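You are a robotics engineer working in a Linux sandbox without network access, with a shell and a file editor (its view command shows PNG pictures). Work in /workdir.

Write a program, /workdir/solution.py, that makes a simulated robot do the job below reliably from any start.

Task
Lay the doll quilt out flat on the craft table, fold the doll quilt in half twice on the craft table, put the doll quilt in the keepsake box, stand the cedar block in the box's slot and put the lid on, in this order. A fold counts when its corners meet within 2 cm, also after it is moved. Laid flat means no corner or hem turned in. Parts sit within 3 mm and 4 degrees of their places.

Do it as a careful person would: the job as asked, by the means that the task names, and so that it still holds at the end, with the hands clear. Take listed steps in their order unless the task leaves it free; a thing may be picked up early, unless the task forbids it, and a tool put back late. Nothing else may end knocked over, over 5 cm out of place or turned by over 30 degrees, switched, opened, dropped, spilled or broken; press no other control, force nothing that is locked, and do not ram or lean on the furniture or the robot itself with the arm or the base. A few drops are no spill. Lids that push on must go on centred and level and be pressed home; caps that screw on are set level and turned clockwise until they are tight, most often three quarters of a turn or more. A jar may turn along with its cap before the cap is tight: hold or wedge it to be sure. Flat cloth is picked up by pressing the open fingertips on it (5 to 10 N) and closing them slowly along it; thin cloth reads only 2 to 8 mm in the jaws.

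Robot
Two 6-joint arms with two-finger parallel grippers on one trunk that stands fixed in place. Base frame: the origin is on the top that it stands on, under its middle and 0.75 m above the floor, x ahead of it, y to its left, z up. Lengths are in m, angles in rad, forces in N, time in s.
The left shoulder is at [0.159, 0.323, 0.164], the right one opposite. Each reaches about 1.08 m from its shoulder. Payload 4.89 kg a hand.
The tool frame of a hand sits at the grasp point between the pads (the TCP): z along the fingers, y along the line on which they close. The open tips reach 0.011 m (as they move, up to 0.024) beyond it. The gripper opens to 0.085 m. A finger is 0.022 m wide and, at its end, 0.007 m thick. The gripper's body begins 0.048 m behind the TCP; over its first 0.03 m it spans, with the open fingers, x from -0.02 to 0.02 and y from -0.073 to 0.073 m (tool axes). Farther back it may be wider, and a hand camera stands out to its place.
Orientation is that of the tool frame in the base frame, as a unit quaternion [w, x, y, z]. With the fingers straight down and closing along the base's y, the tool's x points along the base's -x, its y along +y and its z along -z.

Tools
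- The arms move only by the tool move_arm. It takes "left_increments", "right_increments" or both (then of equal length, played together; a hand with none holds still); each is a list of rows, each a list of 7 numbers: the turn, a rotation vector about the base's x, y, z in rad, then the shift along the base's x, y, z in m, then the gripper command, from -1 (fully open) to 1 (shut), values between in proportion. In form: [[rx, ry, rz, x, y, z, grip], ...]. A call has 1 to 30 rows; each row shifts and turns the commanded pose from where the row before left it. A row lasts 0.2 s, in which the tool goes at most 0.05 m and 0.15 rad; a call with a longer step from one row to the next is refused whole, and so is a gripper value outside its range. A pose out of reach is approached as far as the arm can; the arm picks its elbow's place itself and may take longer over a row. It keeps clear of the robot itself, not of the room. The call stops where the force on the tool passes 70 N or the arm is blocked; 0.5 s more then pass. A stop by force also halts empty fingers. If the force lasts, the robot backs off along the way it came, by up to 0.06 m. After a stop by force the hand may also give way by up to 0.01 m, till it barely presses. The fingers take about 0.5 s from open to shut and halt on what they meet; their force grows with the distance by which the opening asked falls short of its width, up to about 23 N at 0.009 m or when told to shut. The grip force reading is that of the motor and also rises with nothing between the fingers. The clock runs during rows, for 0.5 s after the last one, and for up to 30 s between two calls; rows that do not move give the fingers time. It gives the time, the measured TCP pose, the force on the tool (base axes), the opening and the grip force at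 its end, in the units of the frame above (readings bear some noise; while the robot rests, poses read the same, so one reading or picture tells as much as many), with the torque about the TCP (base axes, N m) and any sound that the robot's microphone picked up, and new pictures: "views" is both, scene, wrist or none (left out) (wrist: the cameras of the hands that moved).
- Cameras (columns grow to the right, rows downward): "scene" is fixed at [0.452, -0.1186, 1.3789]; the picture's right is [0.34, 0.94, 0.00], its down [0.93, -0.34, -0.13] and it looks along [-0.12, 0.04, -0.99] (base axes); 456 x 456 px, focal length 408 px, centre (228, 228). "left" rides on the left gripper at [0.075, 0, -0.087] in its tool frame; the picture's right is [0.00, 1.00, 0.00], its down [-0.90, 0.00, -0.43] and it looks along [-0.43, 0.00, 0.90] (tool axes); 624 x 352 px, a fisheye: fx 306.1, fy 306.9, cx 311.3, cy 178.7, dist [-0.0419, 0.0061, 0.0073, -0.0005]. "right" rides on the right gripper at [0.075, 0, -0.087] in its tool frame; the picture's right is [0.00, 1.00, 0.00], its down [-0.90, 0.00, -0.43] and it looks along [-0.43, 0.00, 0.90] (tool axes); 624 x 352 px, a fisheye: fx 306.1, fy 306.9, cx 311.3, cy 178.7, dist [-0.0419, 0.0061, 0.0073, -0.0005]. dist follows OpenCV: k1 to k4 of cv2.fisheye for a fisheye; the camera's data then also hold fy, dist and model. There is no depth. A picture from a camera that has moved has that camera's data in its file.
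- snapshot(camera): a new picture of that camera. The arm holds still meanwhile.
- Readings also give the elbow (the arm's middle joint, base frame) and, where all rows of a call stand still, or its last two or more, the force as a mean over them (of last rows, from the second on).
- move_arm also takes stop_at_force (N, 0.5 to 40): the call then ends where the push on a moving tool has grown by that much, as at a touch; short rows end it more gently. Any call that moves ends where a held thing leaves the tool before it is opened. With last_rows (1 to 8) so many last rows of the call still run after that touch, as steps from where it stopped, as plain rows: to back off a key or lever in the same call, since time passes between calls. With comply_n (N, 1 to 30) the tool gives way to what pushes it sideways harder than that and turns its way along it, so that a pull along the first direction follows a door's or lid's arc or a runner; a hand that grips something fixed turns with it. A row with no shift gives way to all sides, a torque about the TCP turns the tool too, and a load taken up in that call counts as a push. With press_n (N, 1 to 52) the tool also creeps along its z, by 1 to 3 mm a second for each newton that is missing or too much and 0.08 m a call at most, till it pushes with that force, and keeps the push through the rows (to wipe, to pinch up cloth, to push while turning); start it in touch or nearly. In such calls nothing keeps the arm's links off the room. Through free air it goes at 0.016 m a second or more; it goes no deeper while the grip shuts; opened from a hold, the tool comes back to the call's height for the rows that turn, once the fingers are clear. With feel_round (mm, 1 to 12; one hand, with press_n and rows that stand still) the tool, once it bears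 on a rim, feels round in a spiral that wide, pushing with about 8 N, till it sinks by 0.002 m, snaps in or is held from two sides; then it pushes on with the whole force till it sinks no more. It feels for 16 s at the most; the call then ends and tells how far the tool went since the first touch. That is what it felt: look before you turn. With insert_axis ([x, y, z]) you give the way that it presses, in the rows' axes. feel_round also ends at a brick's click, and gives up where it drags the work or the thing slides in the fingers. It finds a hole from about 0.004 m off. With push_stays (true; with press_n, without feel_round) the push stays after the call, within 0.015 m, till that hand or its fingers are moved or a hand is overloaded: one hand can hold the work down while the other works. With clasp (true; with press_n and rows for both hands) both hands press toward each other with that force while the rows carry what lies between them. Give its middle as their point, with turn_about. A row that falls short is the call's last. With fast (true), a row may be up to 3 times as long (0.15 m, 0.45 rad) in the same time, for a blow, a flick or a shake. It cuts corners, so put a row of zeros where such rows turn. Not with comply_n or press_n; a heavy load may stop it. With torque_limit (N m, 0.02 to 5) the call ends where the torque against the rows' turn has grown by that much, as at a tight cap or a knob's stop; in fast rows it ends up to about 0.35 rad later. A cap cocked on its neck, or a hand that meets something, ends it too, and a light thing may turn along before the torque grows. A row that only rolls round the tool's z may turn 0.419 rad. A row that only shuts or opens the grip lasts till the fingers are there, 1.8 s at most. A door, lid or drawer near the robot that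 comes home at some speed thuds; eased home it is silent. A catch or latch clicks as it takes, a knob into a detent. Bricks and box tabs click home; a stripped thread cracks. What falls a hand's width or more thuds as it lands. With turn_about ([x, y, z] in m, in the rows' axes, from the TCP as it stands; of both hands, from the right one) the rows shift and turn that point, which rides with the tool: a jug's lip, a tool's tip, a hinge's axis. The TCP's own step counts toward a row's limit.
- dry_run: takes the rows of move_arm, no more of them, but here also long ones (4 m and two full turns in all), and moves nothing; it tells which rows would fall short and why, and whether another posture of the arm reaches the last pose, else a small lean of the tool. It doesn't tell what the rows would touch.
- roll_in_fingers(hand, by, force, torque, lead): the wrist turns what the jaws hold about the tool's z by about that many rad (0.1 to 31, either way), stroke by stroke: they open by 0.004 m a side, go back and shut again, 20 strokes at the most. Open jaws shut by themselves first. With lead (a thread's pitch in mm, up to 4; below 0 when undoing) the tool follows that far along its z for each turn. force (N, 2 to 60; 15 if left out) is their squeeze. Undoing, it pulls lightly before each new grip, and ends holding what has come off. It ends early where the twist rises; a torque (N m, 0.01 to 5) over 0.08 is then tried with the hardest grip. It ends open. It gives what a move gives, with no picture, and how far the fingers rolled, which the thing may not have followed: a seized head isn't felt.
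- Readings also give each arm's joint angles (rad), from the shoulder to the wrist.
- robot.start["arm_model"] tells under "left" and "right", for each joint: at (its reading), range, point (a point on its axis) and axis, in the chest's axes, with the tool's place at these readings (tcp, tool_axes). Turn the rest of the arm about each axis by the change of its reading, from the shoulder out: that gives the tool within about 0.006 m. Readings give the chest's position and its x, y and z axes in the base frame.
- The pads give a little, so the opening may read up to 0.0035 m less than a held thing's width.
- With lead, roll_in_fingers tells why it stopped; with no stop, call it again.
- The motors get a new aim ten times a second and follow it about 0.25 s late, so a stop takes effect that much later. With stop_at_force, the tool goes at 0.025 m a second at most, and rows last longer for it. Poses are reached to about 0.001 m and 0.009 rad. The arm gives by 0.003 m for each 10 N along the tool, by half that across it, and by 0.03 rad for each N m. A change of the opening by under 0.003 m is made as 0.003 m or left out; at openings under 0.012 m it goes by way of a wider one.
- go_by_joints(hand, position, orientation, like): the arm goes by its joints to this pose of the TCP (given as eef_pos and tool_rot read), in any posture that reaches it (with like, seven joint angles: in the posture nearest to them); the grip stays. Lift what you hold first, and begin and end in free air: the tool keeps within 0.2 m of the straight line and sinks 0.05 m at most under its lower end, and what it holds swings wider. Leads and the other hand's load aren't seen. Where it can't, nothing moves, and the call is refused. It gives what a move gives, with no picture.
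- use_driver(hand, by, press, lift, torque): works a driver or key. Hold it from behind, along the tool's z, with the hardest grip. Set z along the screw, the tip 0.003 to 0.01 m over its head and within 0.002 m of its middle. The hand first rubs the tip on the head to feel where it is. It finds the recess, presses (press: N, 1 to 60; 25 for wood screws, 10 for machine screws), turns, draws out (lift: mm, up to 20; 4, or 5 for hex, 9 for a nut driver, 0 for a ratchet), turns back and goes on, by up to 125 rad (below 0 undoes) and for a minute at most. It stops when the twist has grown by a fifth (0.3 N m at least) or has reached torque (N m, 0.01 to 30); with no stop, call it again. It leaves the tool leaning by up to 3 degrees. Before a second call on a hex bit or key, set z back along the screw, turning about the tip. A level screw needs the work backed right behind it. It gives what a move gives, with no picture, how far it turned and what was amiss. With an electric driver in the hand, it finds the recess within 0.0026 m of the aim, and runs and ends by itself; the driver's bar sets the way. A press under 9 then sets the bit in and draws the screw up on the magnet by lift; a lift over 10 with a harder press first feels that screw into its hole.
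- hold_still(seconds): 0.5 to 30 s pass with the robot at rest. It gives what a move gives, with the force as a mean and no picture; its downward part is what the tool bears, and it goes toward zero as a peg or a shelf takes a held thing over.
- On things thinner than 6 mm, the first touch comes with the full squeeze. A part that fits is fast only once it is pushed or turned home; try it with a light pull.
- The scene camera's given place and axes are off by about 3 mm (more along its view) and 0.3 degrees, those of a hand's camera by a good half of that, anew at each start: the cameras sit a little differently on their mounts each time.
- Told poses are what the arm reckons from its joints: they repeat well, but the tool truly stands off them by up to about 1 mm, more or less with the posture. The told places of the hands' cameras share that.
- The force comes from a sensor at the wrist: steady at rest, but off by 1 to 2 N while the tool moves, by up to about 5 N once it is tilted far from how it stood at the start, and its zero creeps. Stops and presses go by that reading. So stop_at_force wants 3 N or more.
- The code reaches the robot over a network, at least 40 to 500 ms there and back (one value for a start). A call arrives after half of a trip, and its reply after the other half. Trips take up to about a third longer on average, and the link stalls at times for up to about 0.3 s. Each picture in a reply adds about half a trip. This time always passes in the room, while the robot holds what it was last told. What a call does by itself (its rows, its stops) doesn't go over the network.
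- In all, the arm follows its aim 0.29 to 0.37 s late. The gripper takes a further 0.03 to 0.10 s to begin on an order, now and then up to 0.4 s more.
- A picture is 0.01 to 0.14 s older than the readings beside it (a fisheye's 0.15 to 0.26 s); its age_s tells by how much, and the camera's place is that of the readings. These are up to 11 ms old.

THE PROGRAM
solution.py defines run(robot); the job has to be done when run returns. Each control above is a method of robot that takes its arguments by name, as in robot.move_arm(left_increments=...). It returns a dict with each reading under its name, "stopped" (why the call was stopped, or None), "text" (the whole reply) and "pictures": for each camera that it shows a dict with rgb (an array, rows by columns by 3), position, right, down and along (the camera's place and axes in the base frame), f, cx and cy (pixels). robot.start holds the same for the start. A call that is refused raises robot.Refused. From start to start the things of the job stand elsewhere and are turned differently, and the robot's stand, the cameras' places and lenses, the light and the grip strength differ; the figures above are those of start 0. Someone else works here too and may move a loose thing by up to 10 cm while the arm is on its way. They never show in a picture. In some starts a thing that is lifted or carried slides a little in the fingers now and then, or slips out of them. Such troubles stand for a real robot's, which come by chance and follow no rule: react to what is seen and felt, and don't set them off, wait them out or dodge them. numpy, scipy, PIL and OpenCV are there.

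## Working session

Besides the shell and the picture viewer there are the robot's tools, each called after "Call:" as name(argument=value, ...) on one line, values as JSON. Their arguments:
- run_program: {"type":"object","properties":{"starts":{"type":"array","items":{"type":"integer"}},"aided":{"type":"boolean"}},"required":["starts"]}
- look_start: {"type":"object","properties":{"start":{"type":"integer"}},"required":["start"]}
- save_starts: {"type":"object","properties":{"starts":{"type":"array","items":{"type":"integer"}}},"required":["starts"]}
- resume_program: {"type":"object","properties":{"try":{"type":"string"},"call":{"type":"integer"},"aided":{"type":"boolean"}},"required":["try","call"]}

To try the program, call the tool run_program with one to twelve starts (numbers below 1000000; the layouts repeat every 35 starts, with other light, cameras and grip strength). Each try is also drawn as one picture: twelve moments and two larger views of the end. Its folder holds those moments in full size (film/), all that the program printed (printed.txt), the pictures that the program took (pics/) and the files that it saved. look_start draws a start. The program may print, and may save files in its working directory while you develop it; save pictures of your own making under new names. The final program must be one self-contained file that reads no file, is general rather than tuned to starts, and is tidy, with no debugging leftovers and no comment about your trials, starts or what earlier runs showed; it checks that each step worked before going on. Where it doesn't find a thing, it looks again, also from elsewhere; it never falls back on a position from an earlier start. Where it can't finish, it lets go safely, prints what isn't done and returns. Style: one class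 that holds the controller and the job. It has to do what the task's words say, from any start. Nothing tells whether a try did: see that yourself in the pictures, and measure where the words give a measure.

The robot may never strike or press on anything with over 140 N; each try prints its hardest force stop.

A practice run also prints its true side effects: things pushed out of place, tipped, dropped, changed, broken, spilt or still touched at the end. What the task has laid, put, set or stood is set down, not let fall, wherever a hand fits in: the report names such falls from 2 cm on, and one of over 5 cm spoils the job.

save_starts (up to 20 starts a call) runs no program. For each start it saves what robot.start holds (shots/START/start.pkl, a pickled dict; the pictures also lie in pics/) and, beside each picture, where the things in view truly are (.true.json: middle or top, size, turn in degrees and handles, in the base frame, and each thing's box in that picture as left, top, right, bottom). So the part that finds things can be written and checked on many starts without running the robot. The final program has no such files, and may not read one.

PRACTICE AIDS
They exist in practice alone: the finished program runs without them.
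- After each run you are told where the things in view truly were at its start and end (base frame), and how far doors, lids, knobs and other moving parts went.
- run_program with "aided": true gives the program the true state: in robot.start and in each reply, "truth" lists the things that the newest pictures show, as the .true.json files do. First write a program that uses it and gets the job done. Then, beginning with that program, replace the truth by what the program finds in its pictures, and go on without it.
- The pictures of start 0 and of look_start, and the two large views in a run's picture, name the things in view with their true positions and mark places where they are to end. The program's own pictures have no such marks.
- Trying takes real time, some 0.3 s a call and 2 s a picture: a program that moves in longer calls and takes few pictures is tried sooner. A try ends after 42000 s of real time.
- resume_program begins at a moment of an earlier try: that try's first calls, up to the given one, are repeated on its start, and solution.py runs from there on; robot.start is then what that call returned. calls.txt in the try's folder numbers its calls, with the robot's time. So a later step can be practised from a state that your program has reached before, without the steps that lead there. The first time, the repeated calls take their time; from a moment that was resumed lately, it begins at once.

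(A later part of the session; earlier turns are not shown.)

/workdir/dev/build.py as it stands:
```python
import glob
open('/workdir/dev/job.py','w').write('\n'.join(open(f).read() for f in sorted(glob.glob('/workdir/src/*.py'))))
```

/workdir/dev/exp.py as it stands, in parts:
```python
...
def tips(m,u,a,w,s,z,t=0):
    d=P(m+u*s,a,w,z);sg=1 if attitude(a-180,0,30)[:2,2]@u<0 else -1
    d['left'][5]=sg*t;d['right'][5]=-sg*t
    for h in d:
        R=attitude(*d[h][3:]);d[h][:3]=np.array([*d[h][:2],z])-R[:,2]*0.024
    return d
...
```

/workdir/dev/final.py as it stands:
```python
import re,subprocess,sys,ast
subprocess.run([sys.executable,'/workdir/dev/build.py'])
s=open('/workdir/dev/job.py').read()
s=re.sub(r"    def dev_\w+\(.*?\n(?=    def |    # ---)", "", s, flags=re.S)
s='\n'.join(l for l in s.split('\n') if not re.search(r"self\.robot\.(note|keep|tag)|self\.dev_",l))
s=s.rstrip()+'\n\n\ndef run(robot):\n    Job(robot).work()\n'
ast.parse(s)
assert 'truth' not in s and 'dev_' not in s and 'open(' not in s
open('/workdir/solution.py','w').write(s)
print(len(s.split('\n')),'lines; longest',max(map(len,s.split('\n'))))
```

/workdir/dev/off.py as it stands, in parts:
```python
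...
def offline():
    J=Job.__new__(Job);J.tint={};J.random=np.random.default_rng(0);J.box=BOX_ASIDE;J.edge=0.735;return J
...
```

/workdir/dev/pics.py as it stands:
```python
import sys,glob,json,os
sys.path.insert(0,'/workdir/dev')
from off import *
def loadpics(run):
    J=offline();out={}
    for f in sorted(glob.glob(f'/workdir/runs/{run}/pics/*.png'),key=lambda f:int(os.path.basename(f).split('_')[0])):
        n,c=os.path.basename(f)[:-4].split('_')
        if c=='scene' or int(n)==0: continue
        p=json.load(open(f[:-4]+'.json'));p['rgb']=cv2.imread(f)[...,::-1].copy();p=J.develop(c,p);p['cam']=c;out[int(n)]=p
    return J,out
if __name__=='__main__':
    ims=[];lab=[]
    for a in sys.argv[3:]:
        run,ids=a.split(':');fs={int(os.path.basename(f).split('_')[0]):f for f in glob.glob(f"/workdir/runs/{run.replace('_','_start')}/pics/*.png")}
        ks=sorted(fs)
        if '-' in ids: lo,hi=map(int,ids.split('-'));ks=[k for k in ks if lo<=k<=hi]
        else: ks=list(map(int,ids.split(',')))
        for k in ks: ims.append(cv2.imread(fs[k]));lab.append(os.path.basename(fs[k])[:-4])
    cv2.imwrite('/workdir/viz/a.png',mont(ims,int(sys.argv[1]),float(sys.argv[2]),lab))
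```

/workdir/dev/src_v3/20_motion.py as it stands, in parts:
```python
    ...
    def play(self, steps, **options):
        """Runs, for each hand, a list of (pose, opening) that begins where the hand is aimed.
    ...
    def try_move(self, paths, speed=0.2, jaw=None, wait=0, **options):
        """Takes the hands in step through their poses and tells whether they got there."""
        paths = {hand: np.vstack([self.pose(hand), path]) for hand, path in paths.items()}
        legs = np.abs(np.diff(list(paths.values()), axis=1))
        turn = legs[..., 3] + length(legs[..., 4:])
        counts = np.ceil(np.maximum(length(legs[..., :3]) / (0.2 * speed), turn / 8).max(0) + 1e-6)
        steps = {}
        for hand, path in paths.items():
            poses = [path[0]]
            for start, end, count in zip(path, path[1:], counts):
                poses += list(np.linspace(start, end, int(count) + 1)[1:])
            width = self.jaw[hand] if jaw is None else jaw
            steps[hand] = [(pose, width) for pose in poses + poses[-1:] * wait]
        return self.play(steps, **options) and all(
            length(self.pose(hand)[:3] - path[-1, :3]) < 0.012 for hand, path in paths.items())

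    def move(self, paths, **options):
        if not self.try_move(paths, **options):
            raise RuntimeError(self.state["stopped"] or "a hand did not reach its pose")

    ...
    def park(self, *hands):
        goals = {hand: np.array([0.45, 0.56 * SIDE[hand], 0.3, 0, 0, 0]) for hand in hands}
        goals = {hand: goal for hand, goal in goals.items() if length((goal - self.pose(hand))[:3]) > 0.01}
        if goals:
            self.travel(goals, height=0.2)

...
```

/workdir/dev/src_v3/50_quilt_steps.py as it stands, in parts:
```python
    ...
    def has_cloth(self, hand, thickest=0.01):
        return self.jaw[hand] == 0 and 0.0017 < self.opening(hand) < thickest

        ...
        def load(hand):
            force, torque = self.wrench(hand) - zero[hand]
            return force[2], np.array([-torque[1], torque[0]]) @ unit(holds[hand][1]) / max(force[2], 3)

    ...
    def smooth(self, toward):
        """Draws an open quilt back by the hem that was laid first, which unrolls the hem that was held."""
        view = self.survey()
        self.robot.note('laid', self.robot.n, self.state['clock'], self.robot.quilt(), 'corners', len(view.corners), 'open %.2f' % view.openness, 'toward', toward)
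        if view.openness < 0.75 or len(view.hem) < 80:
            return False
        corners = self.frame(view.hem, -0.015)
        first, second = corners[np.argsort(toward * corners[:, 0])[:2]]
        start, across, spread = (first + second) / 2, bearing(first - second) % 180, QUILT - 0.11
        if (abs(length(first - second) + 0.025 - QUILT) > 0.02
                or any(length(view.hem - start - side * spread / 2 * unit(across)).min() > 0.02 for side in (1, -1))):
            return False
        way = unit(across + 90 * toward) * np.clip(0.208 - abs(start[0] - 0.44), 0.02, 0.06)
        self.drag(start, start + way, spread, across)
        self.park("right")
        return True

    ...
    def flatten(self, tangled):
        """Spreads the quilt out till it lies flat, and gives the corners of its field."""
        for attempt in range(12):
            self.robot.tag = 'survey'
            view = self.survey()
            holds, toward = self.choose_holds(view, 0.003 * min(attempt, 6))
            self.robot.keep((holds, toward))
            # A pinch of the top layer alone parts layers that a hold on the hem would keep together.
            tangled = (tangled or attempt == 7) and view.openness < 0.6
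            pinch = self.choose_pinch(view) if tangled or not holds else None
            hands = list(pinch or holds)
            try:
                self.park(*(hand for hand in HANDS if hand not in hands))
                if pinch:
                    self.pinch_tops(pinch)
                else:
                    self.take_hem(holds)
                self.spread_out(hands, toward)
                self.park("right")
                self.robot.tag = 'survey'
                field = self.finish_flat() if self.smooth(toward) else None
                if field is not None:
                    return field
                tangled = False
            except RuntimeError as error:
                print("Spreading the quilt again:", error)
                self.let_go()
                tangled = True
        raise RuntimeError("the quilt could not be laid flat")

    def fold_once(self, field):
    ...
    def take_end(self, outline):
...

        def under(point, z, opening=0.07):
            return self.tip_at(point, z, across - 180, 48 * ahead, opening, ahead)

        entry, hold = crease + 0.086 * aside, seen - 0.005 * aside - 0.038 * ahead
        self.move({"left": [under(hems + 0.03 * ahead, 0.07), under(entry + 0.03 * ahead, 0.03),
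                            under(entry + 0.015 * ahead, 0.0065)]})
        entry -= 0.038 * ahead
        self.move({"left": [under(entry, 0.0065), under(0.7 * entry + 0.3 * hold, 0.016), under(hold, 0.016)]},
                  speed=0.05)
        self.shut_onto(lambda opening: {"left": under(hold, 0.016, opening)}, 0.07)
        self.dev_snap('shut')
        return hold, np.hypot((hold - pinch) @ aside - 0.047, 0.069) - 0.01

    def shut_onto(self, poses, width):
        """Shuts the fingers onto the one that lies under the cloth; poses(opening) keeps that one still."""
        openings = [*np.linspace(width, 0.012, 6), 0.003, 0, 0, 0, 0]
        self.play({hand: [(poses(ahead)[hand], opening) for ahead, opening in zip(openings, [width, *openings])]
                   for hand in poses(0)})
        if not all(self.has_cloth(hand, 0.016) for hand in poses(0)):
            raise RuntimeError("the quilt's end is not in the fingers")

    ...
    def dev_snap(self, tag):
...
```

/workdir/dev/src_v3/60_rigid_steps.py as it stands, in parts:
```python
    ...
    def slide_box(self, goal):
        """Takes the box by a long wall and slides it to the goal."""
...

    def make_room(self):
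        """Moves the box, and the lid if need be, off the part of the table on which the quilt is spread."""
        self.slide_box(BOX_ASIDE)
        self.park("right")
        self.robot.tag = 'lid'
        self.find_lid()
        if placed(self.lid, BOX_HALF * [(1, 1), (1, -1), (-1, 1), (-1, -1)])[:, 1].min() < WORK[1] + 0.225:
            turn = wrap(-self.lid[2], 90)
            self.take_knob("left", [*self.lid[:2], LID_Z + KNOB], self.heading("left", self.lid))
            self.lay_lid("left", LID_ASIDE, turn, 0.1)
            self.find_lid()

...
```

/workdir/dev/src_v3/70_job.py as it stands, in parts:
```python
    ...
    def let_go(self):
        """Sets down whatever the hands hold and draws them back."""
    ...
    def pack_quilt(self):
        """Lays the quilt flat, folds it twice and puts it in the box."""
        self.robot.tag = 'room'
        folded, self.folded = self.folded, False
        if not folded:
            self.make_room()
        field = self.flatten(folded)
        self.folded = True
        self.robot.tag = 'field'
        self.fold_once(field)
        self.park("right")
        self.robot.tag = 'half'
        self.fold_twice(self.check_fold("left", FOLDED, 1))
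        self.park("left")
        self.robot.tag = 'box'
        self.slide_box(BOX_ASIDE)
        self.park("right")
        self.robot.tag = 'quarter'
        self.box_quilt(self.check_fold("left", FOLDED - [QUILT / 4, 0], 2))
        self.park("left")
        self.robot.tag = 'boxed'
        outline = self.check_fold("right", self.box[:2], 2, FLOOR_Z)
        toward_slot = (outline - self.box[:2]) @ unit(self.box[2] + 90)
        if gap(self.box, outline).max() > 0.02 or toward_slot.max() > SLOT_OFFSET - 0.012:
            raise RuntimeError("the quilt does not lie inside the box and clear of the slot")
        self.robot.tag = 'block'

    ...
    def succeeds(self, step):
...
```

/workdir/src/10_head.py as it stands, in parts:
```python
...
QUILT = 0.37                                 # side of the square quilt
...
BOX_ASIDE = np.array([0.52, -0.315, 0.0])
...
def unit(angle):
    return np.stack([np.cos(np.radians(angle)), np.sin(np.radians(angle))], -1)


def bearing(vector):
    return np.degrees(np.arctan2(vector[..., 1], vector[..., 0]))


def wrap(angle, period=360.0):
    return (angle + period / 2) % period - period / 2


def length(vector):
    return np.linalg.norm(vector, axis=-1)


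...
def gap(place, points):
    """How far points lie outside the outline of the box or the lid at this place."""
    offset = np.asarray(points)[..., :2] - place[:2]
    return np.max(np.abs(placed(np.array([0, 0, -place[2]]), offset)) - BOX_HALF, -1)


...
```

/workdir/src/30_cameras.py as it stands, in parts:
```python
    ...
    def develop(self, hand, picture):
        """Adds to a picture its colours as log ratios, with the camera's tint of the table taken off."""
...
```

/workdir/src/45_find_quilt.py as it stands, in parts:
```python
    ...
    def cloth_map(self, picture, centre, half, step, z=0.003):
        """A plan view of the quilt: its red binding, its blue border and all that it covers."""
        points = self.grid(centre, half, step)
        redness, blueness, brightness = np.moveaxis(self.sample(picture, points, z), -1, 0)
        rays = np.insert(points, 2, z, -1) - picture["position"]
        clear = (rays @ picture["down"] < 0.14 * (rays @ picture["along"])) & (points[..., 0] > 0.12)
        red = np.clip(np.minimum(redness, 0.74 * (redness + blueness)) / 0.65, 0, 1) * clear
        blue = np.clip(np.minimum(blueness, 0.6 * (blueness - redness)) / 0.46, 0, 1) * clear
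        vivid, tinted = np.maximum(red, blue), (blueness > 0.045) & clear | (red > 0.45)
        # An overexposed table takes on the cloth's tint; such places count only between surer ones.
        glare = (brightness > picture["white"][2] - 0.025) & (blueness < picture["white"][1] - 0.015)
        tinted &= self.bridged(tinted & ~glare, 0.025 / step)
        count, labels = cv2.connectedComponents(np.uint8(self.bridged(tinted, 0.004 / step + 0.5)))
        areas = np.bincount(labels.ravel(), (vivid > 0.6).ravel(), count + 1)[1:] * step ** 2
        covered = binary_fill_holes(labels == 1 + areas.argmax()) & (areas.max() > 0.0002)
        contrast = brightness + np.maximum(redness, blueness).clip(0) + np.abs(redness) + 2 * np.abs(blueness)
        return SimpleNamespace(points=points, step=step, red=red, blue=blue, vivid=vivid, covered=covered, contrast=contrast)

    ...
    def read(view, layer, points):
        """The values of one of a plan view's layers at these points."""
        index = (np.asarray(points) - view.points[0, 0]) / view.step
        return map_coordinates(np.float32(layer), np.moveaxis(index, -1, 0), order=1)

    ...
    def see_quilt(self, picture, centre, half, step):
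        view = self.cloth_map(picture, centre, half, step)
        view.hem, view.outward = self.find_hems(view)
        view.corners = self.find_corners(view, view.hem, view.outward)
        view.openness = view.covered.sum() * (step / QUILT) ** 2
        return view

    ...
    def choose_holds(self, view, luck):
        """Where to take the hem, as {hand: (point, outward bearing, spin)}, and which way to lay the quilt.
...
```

View /workdir/viz/a.png

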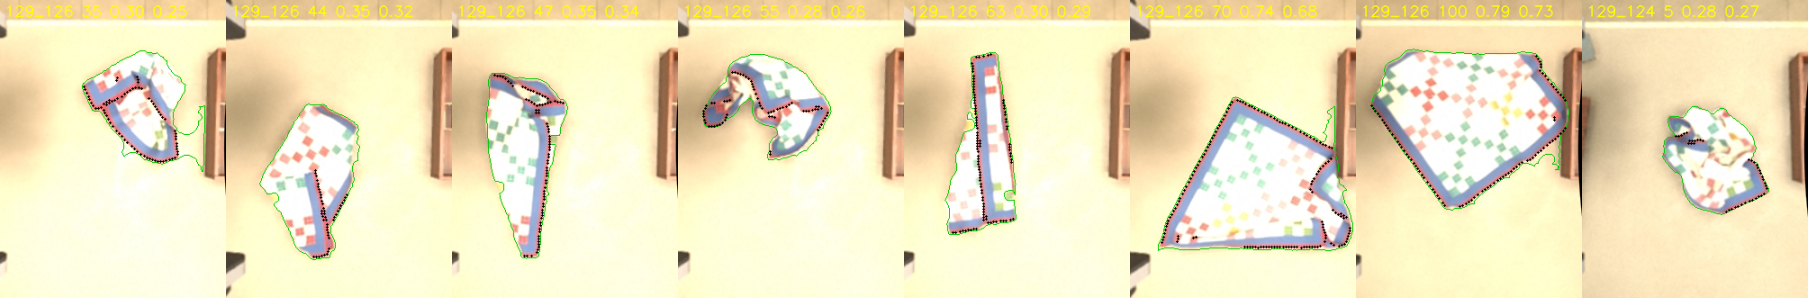

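```bash
cd /workdir && cat > dev/sub.py <<'E'
def sub(f,*pairs):
    f='/workdir/src/'+f;s=open(f).read()
    for a,b in pairs:
        assert s.count(a)==1,(f,a,s.count(a));s=s.replace(a,b)
    open(f,'w').write(s)
E
cd dev; python - <<'E'
from sub import sub
sub('45_find_quilt.py',("~glare, 0.025 / step","~glare, 0.035 / step"))
sub('20_motion.py',("""        legs = np.abs(np.diff(list(paths.values()), axis=1))
        turn = legs[..., 3] + length(legs[..., 4:])
        counts = np.ceil(np.maximum(length(legs[..., :3]) / (0.2 * speed), turn / 8).max(0) + 1e-6)
""","""        stations = np.array(list(paths.values()))
        legs = np.diff(stations, axis=1)
        turn = np.abs(legs[..., 3]) + length(legs[..., 4:])
        landing = -legs[..., 2] * (stations[:, 1:, 2] < 0.1)
        counts = np.ceil(np.max([length(legs[..., :3]) / (0.2 * speed), turn / 8, landing / 0.024], (0, 1)) + 1e-6)
"""))
sub('50_quilt_steps.py',
("""        if (abs(length(first - second) + 0.025 - QUILT) > 0.02
                or any(length(view.hem - start - side * spread / 2 * unit(across)).min() > 0.02 for side in (1, -1))):
""","""        tips = start + spread / 2 * unit(across + np.array([0, 180]))
        if (abs(length(first - second) + 0.025 - QUILT) > 0.02 or gap(self.box, tips).min() < 0.035
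                or length(view.hem - tips[:, None]).min(1).max() > 0.02):
"""),
("""                self.let_go()
                tangled = True
""","""                self.let_go()
                self.succeeds(self.put_box_aside)
                tangled = True
"""),
("""        self.move({"left": [under(entry, 0.0065), under(0.7 * entry + 0.3 * hold, 0.016), under(hold, 0.016)]},
                  speed=0.05)
        self.shut_onto(lambda opening: {"left": under(hold, 0.016, opening)}, 0.07)
        self.dev_snap('shut')
        return hold, np.hypot((hold - pinch) @ aside - 0.047, 0.069) - 0.01
""","""        # Jaws that stay wide have shut on a curled corner.
        for _ in range(3):
            self.move({"left": [under(entry, 0.0065), under(0.7 * entry + 0.3 * hold, 0.016), under(hold, 0.016)]},
                      speed=0.05)
            self.shut_onto(lambda opening: {"left": under(hold, 0.016, opening)}, 0.07)
            self.dev_snap('shut')
            if self.has_cloth("left", 0.007):
                return hold, np.hypot((hold - pinch) @ aside - 0.047, 0.069) - 0.01
            self.play({"left": [(under(hold, 0.016, opening), opening) for opening in np.linspace(0, 0.07, 7)]})
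        raise RuntimeError("a corner of the quilt is curled in the fingers")
"""))
sub('60_rigid_steps.py',("""    def make_room(self):""","""    def put_box_aside(self):
        self.slide_box(BOX_ASIDE)
        self.park("right")

    def make_room(self):"""),
("""        self.slide_box(BOX_ASIDE)
        self.park("right")
        self.robot.tag = 'lid'""","""        self.put_box_aside()
        self.robot.tag = 'lid'"""))
sub('70_job.py',("""        self.slide_box(BOX_ASIDE)
        self.park("right")
""","""        self.put_box_aside()
"""))
E
python build.py; cat > t_choice.py <<'E'
from off import *
D=pickle.load(open('laiddata.pkl','rb'));J=offline();J.edge=0.685
for name,n,p,(h0,t0),res in D:
    q=p['truth']['doll quilt']
    if q['lies_open']<0.75 or name=='129_126': continue
    J.tint={'x':p['tint']};p=J.develop('x',p);v=J.see_quilt(p,p['position'][:2],(0.33,0.25),0.002);b=p['truth']['keepsake box'];J.edge=p['truth']['craft table']['centre'][0]+0.395 if 'craft table' in p['truth'] else 0.7
    def d(h,t):
        if len(h)<2: return 'one'
        o=h['left'][0]-h['right'][0];return f"{'+' if t>0 else '-'}{length(o)*1000:.0f}/{abs(wrap(bearing(o)-90)):.0f}"
    out=[]
    for dy in (0,0.01,0.02):
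        J.box=np.array([b['centre'][0],b['centre'][1]-dy,b['yaw']]);out.append(d(*J.choose_holds(v,0.003)))
    print(name,n,q['lies_open'],res,len(v.corners),d(h0,t0),':',*out)
E
python t_choice.py; grep -n snapshot ../runs/129_start128/calls.txt | sed -n '24,29p'
```

```text
106_103 12 0.82 0.79 1 -248/0 : +304/92 +304/92 +304/92
106_103 15 0.79 0.81 1 +260/24 : +273/5 +273/5 +273/5
106_103 18 0.81 0.69 2 +168/12 : -157/73 -175/72 -201/71
106_103 28 0.97 0.98 3 -301/94 : -313/94 -313/94 -313/94
106_103 32 1.0 1.0 3 -314/0 : -326/0 -326/0 -326/0
106_70 20 0.92 1.0 3 -323/4 : -323/4 -323/4 -323/4
106_71 14 0.75 0.76 4 +304/3 : +329/103 +329/103 +329/103
106_71 18 0.76 0.99 4 +321/102 : +322/103 +322/103 +322/103
106_72 9 0.86 0.89 2 +270/1 : +268/1 +326/90 +326/90
106_72 12 0.89 0.99 2 -329/85 : -321/86 -321/86 -321/86
106_73 19 1.0 1.0 3 +318/1 : -278/1 -278/1 -278/1
106_73 23 1.0 1.0 3 -328/0 : -328/0 -328/0 -328/0
106_73 27 1.0 0.98 3 +330/1 : -324/0 -324/0 -324/0
106_73 31 1.0 0.96 3 +308/1 : -276/0 -276/0 -322/89
106_73 34 0.96 0.97 0 +310/89 : +316/90 +316/90 +316/90
106_73 38 1.0 0.99 3 +298/0 : -302/0 -302/0 -302/0
106_73 42 0.99 0.97 2 -308/0 : -332/0 -332/0 -332/0
106_74 16 1.0 1.0 3 +314/0 : -292/0 -292/0 -292/0
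106_74 20 1.0 0.98 4 +304/0 : -292/1 -292/1 -292/1
106_74 24 0.99 0.98 3 +322/2 : -312/3 -312/3 -312/3
106_74 28 0.99 0.99 4 -321/3 : -321/3 -321/3 -321/3
106_74 32 0.98 0.98 3 +330/2 : -316/3 -316/3 -316/3
106_74 37 0.99 1.0 3 -307/3 : -323/4 -323/4 -323/4
106_74 41 1.0 0.97 3 -312/0 : -320/0 -320/0 -320/0
106_74 45 1.0 0.98 3 +324/1 : -300/1 -300/1 -300/1
106_74 49 1.0 None 3 +308/1 : -296/0 -296/0 -330/92
106_78 11 0.82 1.0 2 +331/85 : +329/85 +329/85 +329/85
106_79 12 0.84 0.95 2 +328/88 : +318/88 +318/88 +318/88
106_79 15 0.95 1.0 1 +312/2 : -286/93 -286/93 -286/93
106_79 19 1.0 0.98 3 +324/0 : +328/1 +328/1 -332/88
106_79 23 1.0 0.99 3 +302/2 : -288/0 -288/0 -282/0
106_79 27 1.0 0.99 3 +314/2 : -284/3 -284/3 -290/3
106_79 31 1.0 1.0 4 +316/1 : -276/0 -276/0 -276/0
106_79 35 1.0 0.99 3 +312/1 : +318/1 +318/1 -278/90
106_79 39 1.0 0.97 4 +310/1 : -268/0 -276/0 -268/0
106_79 43 1.0 0.98 3 +328/1 : +322/1 +328/1 -302/90
106_80 10 0.8 0.85 3 +242/7 : +236/7 +242/7 +242/7
106_80 16 0.9 0.98 3 +334/90 : +346/91 +346/91 +346/91
106_80 20 1.0 0.99 3 +325/4 : -321/4 -321/4 -321/4
106_80 24 1.0 0.98 4 +326/3 : -315/4 -315/4 -315/4
106_80 28 0.99 0.99 4 -310/3 : -316/3 -316/3 -316/3
106_80 32 1.0 0.99 3 +324/1 : -308/1 -308/1 -308/1
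106_80 36 1.0 0.98 4 +320/0 : -300/1 -300/1 -300/1
106_80 40 1.0 1.0 4 +318/0 : -282/1 -282/1 -282/1
106_80 44 1.0 0.99 3 +318/0 : -284/1 -326/92 -326/92
106_80 48 1.0 None 4 +312/0 : -284/1 -278/1 -284/1
106_82 9 0.91 0.72 1 -290/19 : -233/12 -233/12 -175/73
106_97 25 0.98 0.97 3 +318/1 : -310/0 -310/0 -304/89
106_97 29 1.0 0.97 3 +300/1 : -274/0 -274/0 -322/89
106_97 33 1.0 0.98 3 +330/0 : -264/0 -264/0 -264/0
106_97 37 1.0 0.93 3 +340/2 : -276/1 -276/1 -298/88
106_97 40 0.93 0.68 1 -313/101 : -283/94 -283/94 -317/85
106_97 46 0.8 0.99 1 +316/89 : -304/91 -304/91 -304/91
109_81 20 0.79 0.98 2 +322/89 : +326/90 +326/90 +292/3
109_83 18 0.87 0.99 2 -317/4 : -315/4 -315/4 -315/4
109_84 19 0.97 0.98 3 +291/4 : -321/86 -321/86 -321/86
109_88 18 1.0 0.98 3 -316/0 : -316/0 -316/0 -316/0
109_88 23 1.0 0.97 3 -312/0 : -310/0 -310/0 -310/0
109_88 28 0.99 0.97 3 +286/0 : -310/0 -310/0 -310/0
109_88 34 0.99 0.98 3 -306/0 : -304/0 -304/0 -304/0
109_88 39 1.0 0.97 3 +308/1 : -304/1 -304/1 -304/1
109_88 44 1.0 0.97 3 -282/0 : -300/0 -300/0 -294/0
109_88 49 1.0 0.98 3 +306/0 : -300/0 -300/0 -300/0
109_89 38 0.76 0.97 0 -308/90 : -322/90 -322/90 -322/90
109_93 14 0.8 0.99 2 +330/61 : +330/61 +330/61 +330/61
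109_94 18 0.75 0.74 0 +275/8 : +274/6 +273/4 +273/4
109_94 27 0.89 0.98 2 +320/1 : +330/2 +330/2 +330/2
109_94 61 0.8 0.71 2 -275/36 : +325/95 +325/95 +325/95
109_94 69 0.86 0.93 2 -268/2 : +321/87 +321/87 +321/87
109_94 74 0.95 0.97 3 +315/3 : -298/3 -320/87 -320/87
109_94 79 0.98 0.97 3 +312/0 : -288/1 -288/1 -288/1
123_100 11 0.78 0.97 3 +294/88 : +296/88 +296/88 +296/88
123_106 35 0.94 0.9 1 +312/91 : -248/0 +316/0 +322/0
123_106 40 0.9 0.92 3 -247/4 : -265/4 -267/85 -267/85
123_106 45 0.98 0.95 2 +322/92 : -294/88 -294/88 -294/88
123_108 15 0.95 0.97 2 +317/3 : -170/87 -242/87 -307/87
123_108 20 1.0 0.97 3 -288/0 : -296/0 -296/0 -296/0
123_99 12 0.77 0.99 2 -316/91 : +324/89 +324/89 +324/89
129_124 15 0.85 1.0 2 -286/0 : +332/89 +332/89 +332/89
129_125 23 0.98 0.99 4 -327/4 : -325/5 -325/5 -325/5
129_128 16 0.91 0.99 3 -307/4 : -313/4 -313/4 -313/4
129_129 16 0.92 1.0 3 -304/2 : -292/2 -292/2 -292/2
129_129 24 0.98 1.0 3 -328/0 : -324/0 -324/0 -324/0
129_130 13 0.97 0.98 3 -310/1 : -302/1 -318/91 -318/91
129_130 18 0.99 1.0 3 -270/2 : -262/2 -268/3 -244/89
129_133 14 0.85 0.89 2 +304/1 : +300/1 +300/1 +300/1
129_133 20 0.89 0.89 2 +306/0 : +332/90 +332/90 +298/0
129_133 24 0.89 0.9 2 +302/3 : +306/3 +306/3 +306/3
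129_133 28 0.9 0.85 2 +221/4 : +293/4 +293/4 +293/4
129_133 34 0.85 0.89 1 -268/1 : -274/1 -274/1 -274/1
129_133 38 0.89 0.9 2 +302/2 : -322/87 -322/87 -322/87
129_133 42 0.9 0.89 2 -284/2 : +328/87 +328/87 +328/87
129_133 46 0.89 0.9 2 +289/4 : +301/3 +301/3 +301/3
129_133 50 0.9 0.98 2 -308/3 : -310/3 +325/85 -310/3
129_134 11 0.79 0.98 2 +321/87 : +319/87 +319/87 +319/87
193:193 469.8 s snapshot
196:196 477.5 s snapshot
208:208 498.9 s snapshot
209:209 499.1 s snapshot
213:213 509.2 s snapshot
214:214 509.5 s snapshot
```

```bash
cd /workdir && python dev/final.py && python -m pyflakes solution.py 2>&1 | head; grep -n -E 'dev_|note\(|\.tag|\.keep|open\(' solution.py | head; python dev/t_checks.py 127 2>&1 | cut -c1-170 | tail -14; cp solution.py solution_v3.py
```

```text
1335 lines; longest 128
python3.13: No module named pyflakes
121 950 2 ok [9. 6.] 13 0.92
121 973 box ok [6. 9.] 12 0.9
122 220 1 ok [16.  5.] 8 0.93
122 259 2 ok [8. 9.] 9 0.92
122 286 box ok [9. 8.] 8 0.9
123 162 1 ok [15.  4.] 8 0.92
123 202 2 ok [7. 8.] 10 0.93
123 228 box FAIL [8. 5.] 4 0.0
123 393 1 ok [11.  1.] 11 0.92
123 432 2 ok [2. 8.] 7 0.91
123 457 box FAIL [8. 3.] 4 0.0
123 2427 1 ok [17.  4.] 8 0.93
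123 2463 2 ok [5. 4.] 16 0.92
123 2487 box FAIL [ 9. 10.] 6 0.0
```

Call:
run_program(starts=[137,138,139,140,141,142,143,144,145,146,147,148])

```text
start 137: the program ran to its end; ended at 965 s after 423 calls; force stops 0; side effects: none; picture: runs/130_start137/film.png
truly, at the start (base frame, m): doll quilt middle [0.498, 0.019, 0.021], its own corners [[0.518, -0.013, 0.001], [0.598, 0.064, 0.005], [0.521, 0.103, 0.001], [0.411, -0.092, 0.02]], 28% lying open; craft table top [0.34, 0.05, 0.0], turned 90.0 degrees; keepsake box top [0.5, -0.218, 0.006], turned -84.0 degrees; keepsake box middle [0.519, -0.216, 0.032], turned -84.0 degrees; cedar block middle [0.682, 0.364, 0.03], turned 45.0 degrees; keepsake box lid middle [0.405, 0.44, 0.022], turned 61.0 degrees; cedar block board middle [0.67, 0.335, 0.004], turned 86.0 degrees
truly, at the end (base frame, m): craft table top [0.34, 0.05, 0.0], turned 90.0 degrees; keepsake box middle [0.51, -0.212, 0.032], turned -80.0 degrees; keepsake box lid middle [0.509, -0.211, 0.079], turned 100.0 degrees; cedar block board middle [0.67, 0.335, 0.004], turned 86.0 degrees
Failed: stopped in row 6 (left hand): the held thing left the tool; the commanded pose is now the measured one
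Failed: stopped in row 7 (left hand): the held thing left the tool; the commanded pose is now the measured one
Failed: stopped in row 22 (left hand): the held thing left the tool; the commanded pose is now the measured one
Done.

start 138: the program ran to its end; ended at 2601 s after 1055 calls; force stops 2, the hardest at 75 N; side effects: none; picture: runs/130_start138/film.png
truly, at the start (base frame, m): doll quilt middle [0.399, 0.094, 0.021], its own corners [[0.416, 0.063, 0.001], [0.49, 0.186, 0.006], [0.415, 0.185, 0.018], [0.318, -0.018, 0.002]], 30% lying open; craft table top [0.34, 0.05, 0.0], turned 90.0 degrees; keepsake box top [0.569, -0.223, 0.006], turned 82.0 degrees; keepsake box middle [0.55, -0.22, 0.032], turned 82.0 degrees; cedar block middle [0.718, 0.287, 0.009], turned 26.0 degrees; keepsake box lid middle [0.41, 0.416, 0.022], turned -39.0 degrees; cedar block board middle [0.676, 0.361, 0.004], turned 79.0 degrees
truly, at the end (base frame, m): craft table top [0.34, 0.05, 0.0], turned 90.0 degrees; keepsake box middle [0.539, -0.215, 0.032], turned 79.0 degrees; keepsake box lid middle [0.539, -0.215, 0.079], turned 79.0 degrees; cedar block board middle [0.676, 0.361, 0.004], turned 79.0 degrees
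Spreading the quilt again: the hem did not stay in the fingers
Failed: the quilt's corners do not meet
Spreading the quilt again: the cloth did not stay in the fingers
Spreading the quilt again: a hand did not reach its pose
Spreading the quilt again: stopped in row 25 (left hand): the arm was blocked (arm near the other arm); the commanded pose is now the measured one
Failed: the quilt could not be laid flat
Done.

start 139: the program ran to its end; ended at 997 s after 379 calls; force stops 0; side effects: none; picture: runs/130_start139/film.png
truly, at the start (base frame, m): doll quilt middle [0.413, 0.143, 0.021], its own corners [[0.436, 0.111, 0.001], [0.52, 0.166, 0.022], [0.418, 0.262, 0.001], [0.341, 0.099, 0.001]], 27% lying open; craft table top [0.29, 0.1, 0.0], turned 90.0 degrees; keepsake box top [0.468, -0.236, 0.006], turned -135.0 degrees; keepsake box middle [0.482, -0.249, 0.032], turned -135.0 degrees; cedar block middle [0.651, 0.353, 0.022], turned -11.0 degrees; keepsake box lid middle [0.385, 0.486, 0.022], turned -26.0 degrees
truly, at the end (base frame, m): doll quilt middle [0.461, -0.219, 0.01], its own corners [[0.336, -0.209, 0.011], [0.334, -0.214, 0.009], [0.335, -0.209, 0.008], [0.343, -0.205, 0.007]], 26% lying open; craft table top [0.29, 0.1, 0.0], turned 90.0 degrees; keepsake box top [0.463, -0.228, 0.006], turned -138.0 degrees; keepsake box middle [0.476, -0.242, 0.032], turned -138.0 degrees; cedar block middle [0.558, -0.332, 0.028], turned -138.0 degrees; keepsake box lid middle [0.476, -0.242, 0.079], turned 43.0 degrees; cedar block board middle [0.625, 0.419, 0.004], turned 93.0 degrees
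Done.

start 140: the program ran to its end; ended at 931 s after 348 calls; force stops 0; side effects: none; picture: runs/130_start140/film.png
truly, at the start (base frame, m): doll quilt middle [0.434, 0.053, 0.027], its own corners [[0.446, 0.027, 0.001], [0.497, 0.159, 0.026], [0.468, 0.172, 0.025], [0.398, -0.046, 0.001]], 19% lying open; craft table top [0.34, 0.05, 0.0], turned 90.0 degrees; keepsake box top [0.542, -0.246, 0.006], turned 162.0 degrees; keepsake box middle [0.536, -0.264, 0.032], turned 162.0 degrees; cedar block middle [0.68, 0.33, 0.03], turned 50.0 degrees; keepsake box lid middle [0.406, 0.433, 0.022], turned 106.0 degrees; cedar block board middle [0.668, 0.35, 0.004], turned 92.0 degrees
truly, at the end (base frame, m): craft table top [0.34, 0.05, 0.0], turned 90.0 degrees; keepsake box middle [0.532, -0.263, 0.032], turned 163.0 degrees; keepsake box lid middle [0.532, -0.263, 0.079], turned 163.0 degrees; cedar block board middle [0.668, 0.35, 0.004], turned 92.0 degrees
Done.

start 141: the program ran to its end; ended at 874 s after 373 calls; force stops 0; side effects: none; picture: runs/130_start141/film.png
truly, at the start (base frame, m): doll quilt middle [0.391, 0.134, 0.024], its own corners [[0.407, 0.105, 0.001], [0.487, 0.204, 0.023], [0.358, 0.219, 0.001], [0.285, 0.031, 0.002]], 23% lying open; craft table top [0.29, 0.1, 0.0], turned 90.0 degrees; keepsake box top [0.494, -0.281, 0.006], turned 90.0 degrees; keepsake box middle [0.475, -0.281, 0.032], turned 90.0 degrees; cedar block middle [0.635, 0.458, 0.03], turned 161.0 degrees; keepsake box lid middle [0.374, 0.485, 0.022], turned 79.0 degrees; cedar block board middle [0.622, 0.445, 0.004], turned 83.0 degrees
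truly, at the end (base frame, m): craft table top [0.29, 0.1, 0.0], turned 90.0 degrees; keepsake box middle [0.463, -0.272, 0.032], turned 95.0 degrees; keepsake box lid middle [0.462, -0.272, 0.079], turned 95.0 degrees; cedar block board middle [0.622, 0.445, 0.004], turned 83.0 degrees
Done.

start 142: the program ran to its end; ended at 1285 s after 523 calls; force stops 0; side effects: none; picture: runs/130_start142/film.png
truly, at the start (base frame, m): doll quilt middle [0.447, 0.121, 0.021], its own corners [[0.457, 0.089, 0.001], [0.557, 0.158, 0.007], [0.499, 0.234, 0.001], [0.356, 0.017, 0.001]], 29% lying open; craft table top [0.29, 0.1, 0.0], turned 90.0 degrees; keepsake box top [0.486, -0.197, 0.006], turned 104.0 degrees; keepsake box middle [0.468, -0.201, 0.032], turned 104.0 degrees; cedar block middle [0.601, 0.369, 0.03], turned 90.0 degrees; keepsake box lid middle [0.387, 0.477, 0.022], turned 96.0 degrees
truly, at the end (base frame, m): craft table top [0.29, 0.1, 0.0], turned 90.0 degrees; keepsake box middle [0.466, -0.198, 0.032], turned 105.0 degrees; keepsake box lid middle [0.466, -0.198, 0.079], turned 105.0 degrees; cedar block board middle [0.601, 0.369, 0.004], turned 90.0 degrees
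Failed: the quilt's corners do not meet
Done.

start 143: the program ran to its end; ended at 1062 s after 421 calls; force stops 0; side effects: none; picture: runs/130_start143/film.png
truly, at the start (base frame, m): doll quilt middle [0.472, 0.111, 0.021], its own corners [[0.483, 0.072, 0.001], [0.586, 0.184, 0.015], [0.457, 0.182, 0.001], [0.402, 0.031, 0.001]], 24% lying open; craft table top [0.29, 0.1, 0.0], turned 90.0 degrees; keepsake box top [0.468, -0.163, 0.006], turned 83.0 degrees; keepsake box middle [0.449, -0.161, 0.032], turned 83.0 degrees; cedar block middle [0.589, 0.359, 0.03], turned -57.0 degrees; keepsake box lid middle [0.353, 0.497, 0.022], turned -3.0 degrees
truly, at the end (base frame, m): doll quilt middle [0.448, -0.161, 0.009], its own corners [[0.338, -0.226, 0.011], [0.343, -0.235, 0.009], [0.342, -0.231, 0.009], [0.346, -0.227, 0.007]], 27% lying open; craft table top [0.29, 0.1, 0.0], turned 90.0 degrees; keepsake box top [0.453, -0.158, 0.006], turned 79.0 degrees; keepsake box middle [0.434, -0.154, 0.032], turned 79.0 degrees; cedar block middle [0.315, -0.129, 0.028], turned 79.0 degrees; keepsake box lid middle [0.435, -0.155, 0.079], turned 79.0 degrees; cedar block board middle [0.618, 0.353, 0.004], turned 110.0 degrees
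Done.

start 144: the program ran to its end; ended at 983 s after 414 calls; force stops 1, the hardest at 81 N; side effects: none; picture: runs/130_start144/film.png
truly, at the start (base frame, m): doll quilt middle [0.426, 0.172, 0.023], its own corners [[0.439, 0.142, 0.001], [0.525, 0.251, 0.028], [0.43, 0.241, 0.001], [0.341, 0.105, 0.001]], 24% lying open; craft table top [0.29, 0.1, 0.0], turned 90.0 degrees; keepsake box top [0.484, -0.209, 0.006], turned 27.0 degrees; keepsake box middle [0.476, -0.192, 0.032], turned 27.0 degrees; cedar block middle [0.637, 0.455, 0.022], turned 170.0 degrees; keepsake box lid middle [0.362, 0.485, 0.022], turned 108.0 degrees; cedar block board middle [0.61, 0.368, 0.004], turned 83.0 degrees
truly, at the end (base frame, m): craft table top [0.29, 0.1, 0.0], turned 90.0 degrees; keepsake box middle [0.474, -0.189, 0.032], turned 26.0 degrees; keepsake box lid middle [0.473, -0.189, 0.079], turned 26.0 degrees; cedar block board middle [0.61, 0.368, 0.004], turned 83.0 degrees
Done.

start 145: the program ran to its end; ended at 976 s after 397 calls; force stops 0; side effects: none; picture: runs/130_start145/film.png
truly, at the start (base frame, m): doll quilt middle [0.434, 0.038, 0.021], its own corners [[0.457, 0.002, 0.001], [0.529, 0.072, 0.007], [0.4, 0.123, 0.001], [0.378, -0.073, 0.001]], 27% lying open; craft table top [0.34, 0.05, 0.0], turned 90.0 degrees; keepsake box top [0.531, -0.305, 0.006], turned -18.0 degrees; keepsake box middle [0.537, -0.287, 0.032], turned -18.0 degrees; cedar block middle [0.697, 0.412, 0.022], turned 157.0 degrees; keepsake box lid middle [0.422, 0.441, 0.022], turned -120.0 degrees; cedar block board middle [0.677, 0.325, 0.004], turned 96.0 degrees
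truly, at the end (base frame, m): craft table top [0.34, 0.05, 0.0], turned 90.0 degrees; keepsake box middle [0.534, -0.287, 0.032], turned -16.0 degrees; keepsake box lid middle [0.534, -0.287, 0.079], turned -16.0 degrees; cedar block board middle [0.677, 0.325, 0.004], turned 96.0 degrees
Failed: stopped in row 16 (left hand): the held thing left the tool; the commanded pose is now the measured one
Failed: stopped in row 11 (left hand): the held thing left the tool; the commanded pose is now the measured one
Done.

start 146: the program ran to its end; ended at 907 s after 332 calls; force stops 0; side effects: none; picture: runs/130_start146/film.png
truly, at the start (base frame, m): doll quilt middle [0.513, 0.026, 0.021], its own corners [[0.524, -0.013, 0.001], [0.612, 0.051, 0.006], [0.565, 0.143, 0.001], [0.413, -0.085, 0.013]], 30% lying open; craft table top [0.34, 0.05, 0.0], turned 90.0 degrees; keepsake box top [0.505, -0.27, 0.006], turned -7.0 degrees; keepsake box middle [0.507, -0.251, 0.032], turned -7.0 degrees; cedar block middle [0.693, 0.288, 0.027], turned 126.0 degrees; keepsake box lid middle [0.428, 0.441, 0.022], turned 105.0 degrees; cedar block board middle [0.668, 0.349, 0.004], turned 94.0 degrees
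truly, at the end (base frame, m): craft table top [0.34, 0.05, 0.0], turned 90.0 degrees; keepsake box middle [0.502, -0.249, 0.032], turned -6.0 degrees; keepsake box lid middle [0.501, -0.25, 0.079], turned 174.0 degrees; cedar block board middle [0.668, 0.349, 0.004], turned 94.0 degrees
Done.

start 147: the program ran to its end; ended at 1546 s after 593 calls; force stops 0; side effects: none; picture: runs/130_start147/film.png
truly, at the start (base frame, m): doll quilt middle [0.455, 0.159, 0.021], its own corners [[0.479, 0.129, 0.001], [0.546, 0.246, 0.024], [0.453, 0.302, 0.001], [0.377, 0.055, 0.001]], 29% lying open; craft table top [0.29, 0.1, 0.0], turned 90.0 degrees; keepsake box top [0.454, -0.221, 0.006], turned -71.0 degrees; keepsake box middle [0.472, -0.215, 0.032], turned -71.0 degrees; cedar block middle [0.639, 0.423, 0.03], turned 22.0 degrees; keepsake box lid middle [0.378, 0.468, 0.022], turned 100.0 degrees
truly, at the end (base frame, m): craft table top [0.29, 0.1, 0.0], turned 90.0 degrees; keepsake box middle [0.47, -0.209, 0.032], turned -70.0 degrees; keepsake box lid middle [0.47, -0.209, 0.079], turned 110.0 degrees; cedar block board middle [0.623, 0.373, 0.004], turned 97.0 degrees
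Failed: the quilt's corners do not meet
Done.

start 148: the program ran to its end; ended at 2631 s after 1114 calls; force stops 1, the hardest at 82 N; side effects: none; picture: runs/130_start148/film.png
truly, at the start (base frame, m): doll quilt middle [0.43, 0.161, 0.02], its own corners [[0.446, 0.118, 0.001], [0.535, 0.195, 0.006], [0.425, 0.239, 0.001], [0.339, 0.061, 0.001]], 28% lying open; craft table top [0.29, 0.1, 0.0], turned 90.0 degrees; keepsake box top [0.52, -0.153, 0.006], turned 87.0 degrees; keepsake box middle [0.501, -0.152, 0.032], turned 87.0 degrees; cedar block middle [0.643, 0.44, 0.03], turned -171.0 degrees; keepsake box lid middle [0.376, 0.486, 0.022], turned 75.0 degrees
truly, at the end (base frame, m): doll quilt middle [0.519, -0.152, 0.01], its own corners [[0.423, -0.231, 0.008], [0.429, -0.226, 0.007], [0.419, -0.233, 0.018], [0.429, -0.238, 0.009]], 26% lying open; craft table top [0.29, 0.1, 0.0], turned 90.0 degrees; keepsake box middle [0.505, -0.152, 0.032], turned 85.0 degrees; keepsake box lid middle [0.505, -0.152, 0.079], turned 85.0 degrees; cedar block board middle [0.624, 0.412, 0.004], turned 82.0 degrees
Spreading the quilt again: a hand did not reach its pose
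Spreading the quilt again: the hem is not where it was seen
Failed: the quilt could not be laid flat
Spreading the quilt again: the hem is not where it was seen
Failed: the quilt could not be laid flat
Failed: stopped in row 16 (left hand): the held thing left the tool; the commanded pose is now the measured one
Done.
```

```bash
cd /workdir; cat dev/t_checks.py; python dev/t_checks.py 130 | awk '{if($1!=p)printf "\n%s:",$1;p=$1;$1="";printf "%s |",$0}'
```

```text
from pics import *
# replays check_fold on the pictures of unaided runs
ims=[];lab=[]
for run in sorted(glob.glob(f'/workdir/runs/{sys.argv[1]}_start*')):
    J,P=loadpics(os.path.basename(run));ks=sorted(P)
    for a,b in zip(ks,ks[1:]):
        p,q=P[a],P[b]
        if abs(p['position'][2]-0.36)<0.004 and abs(q['position'][2]-0.36)<0.004 and length(p['position']-q['position'])<0.01:
            spot=(p['position']+q['position'])[:2]/2;box=p['cam']=='right';folds=1 if not box and spot[0]>0.4 else 2
            it=iter((p,q));J.look=lambda *a:next(it);res=[]
            J.dev_fold=lambda *a:res.extend(a)
            try: J.check_fold('left',spot,folds,FLOOR_Z*box);ok='ok'
            except RuntimeError as e: ok='FAIL'
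            t=f"{run.split('start')[1]} {a} {'box' if box else folds} {ok}"
            print(t,*((np.round(res[3]*1000),round(res[4]*1000),round(float(res[5]),2)) if res else ()))
            g=J.grid(spot,(0.21 if folds==1 else 0.13,0.13),0.0007);px=J.project(p,np.insert(g,2,0.005+0.006*box,-1)).astype(np.float32)
            im=cv2.remap(p['rgb'][...,::-1].copy(),px,None,cv2.INTER_LINEAR)[::-1,::-1];im=np.pad(im,((0,601-len(im)),(0,0),(0,0)))
            if ok=='FAIL' or box or len(sys.argv)>2: ims.append(np.ascontiguousarray(im));lab.append(t)
cv2.imwrite('/workdir/viz/a.png',mont(ims,6,0.67,lab))

137: 174 1 ok [17. 1.] 13 0.93 | 215 2 ok [5. 4.] 12 0.91 | 242 box ok [8. 7.] 9 0.9 |
138: 316 1 ok [7. 1.] 8 0.94 | 355 2 FAIL [-10. 8.] 6 0.0 | 926 1 ok [13. 3.] 9 0.95 | 963 2 ok [4. 5.] 16 0.9 | 988 box ok [5. 5.] 9 0.92 |
139: 241 1 ok [16. 4.] 13 0.92 | 280 2 ok [7. 7.] 9 0.92 | 305 box ok [8. 6.] 8 0.91 |
140: 206 1 ok [21. 7.] 10 0.88 | 246 2 ok [9. 4.] 11 0.89 | 272 box ok [6. 6.] 9 0.87 |
141: 215 1 ok [9. 1.] 11 0.93 | 254 2 ok [4. 5.] 8 0.94 | 279 box ok [5. 3.] 8 0.91 |
142: 147 1 ok [ 7. -0.] 7 0.94 | 187 2 ok [1. 1.] 16 0.95 | 218 box FAIL [7. 7.] 7 0.0 | 363 1 ok [7. 2.] 8 0.93 | 401 2 ok [-0. 3.] 12 0.93 | 429 box ok [7. 6.] 7 0.91 |
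143: 269 1 ok [16. 3.] 10 0.9 | 307 2 ok [3. 6.] 10 0.92 | 332 box ok [9. 8.] 10 0.92 |
144: 279 1 ok [13. 1.] 8 0.91 | 320 2 ok [7. 4.] 8 0.91 | 345 box ok [6. 5.] 6 0.89 |
145: 178 1 ok [16. 3.] 15 0.94 | 220 2 ok [4. 8.] 10 0.93 | 251 box ok [12. 13.] 9 0.9 |
146: 182 1 ok [ 7. -0.] 8 0.92 | 224 2 ok [2. 6.] 13 0.65 | 255 box ok [ 4. 15.] 15 0.89 |
147: 147 1 ok [15. 4.] 8 0.92 | 189 2 ok [4. 9.] 15 0.92 | 214 box FAIL [-28. 32.] 6 0.0 | 468 1 ok [14. 3.] 7 0.92 | 506 2 ok [6. 4.] 10 0.92 | 530 box ok [6. 2.] 6 0.93 |
148: 970 1 ok [14. 0.] 11 0.9 | 1007 2 ok [6. 3.] 10 0.9 | 1031 box ok [5. 8.] 9 0.86 |
```

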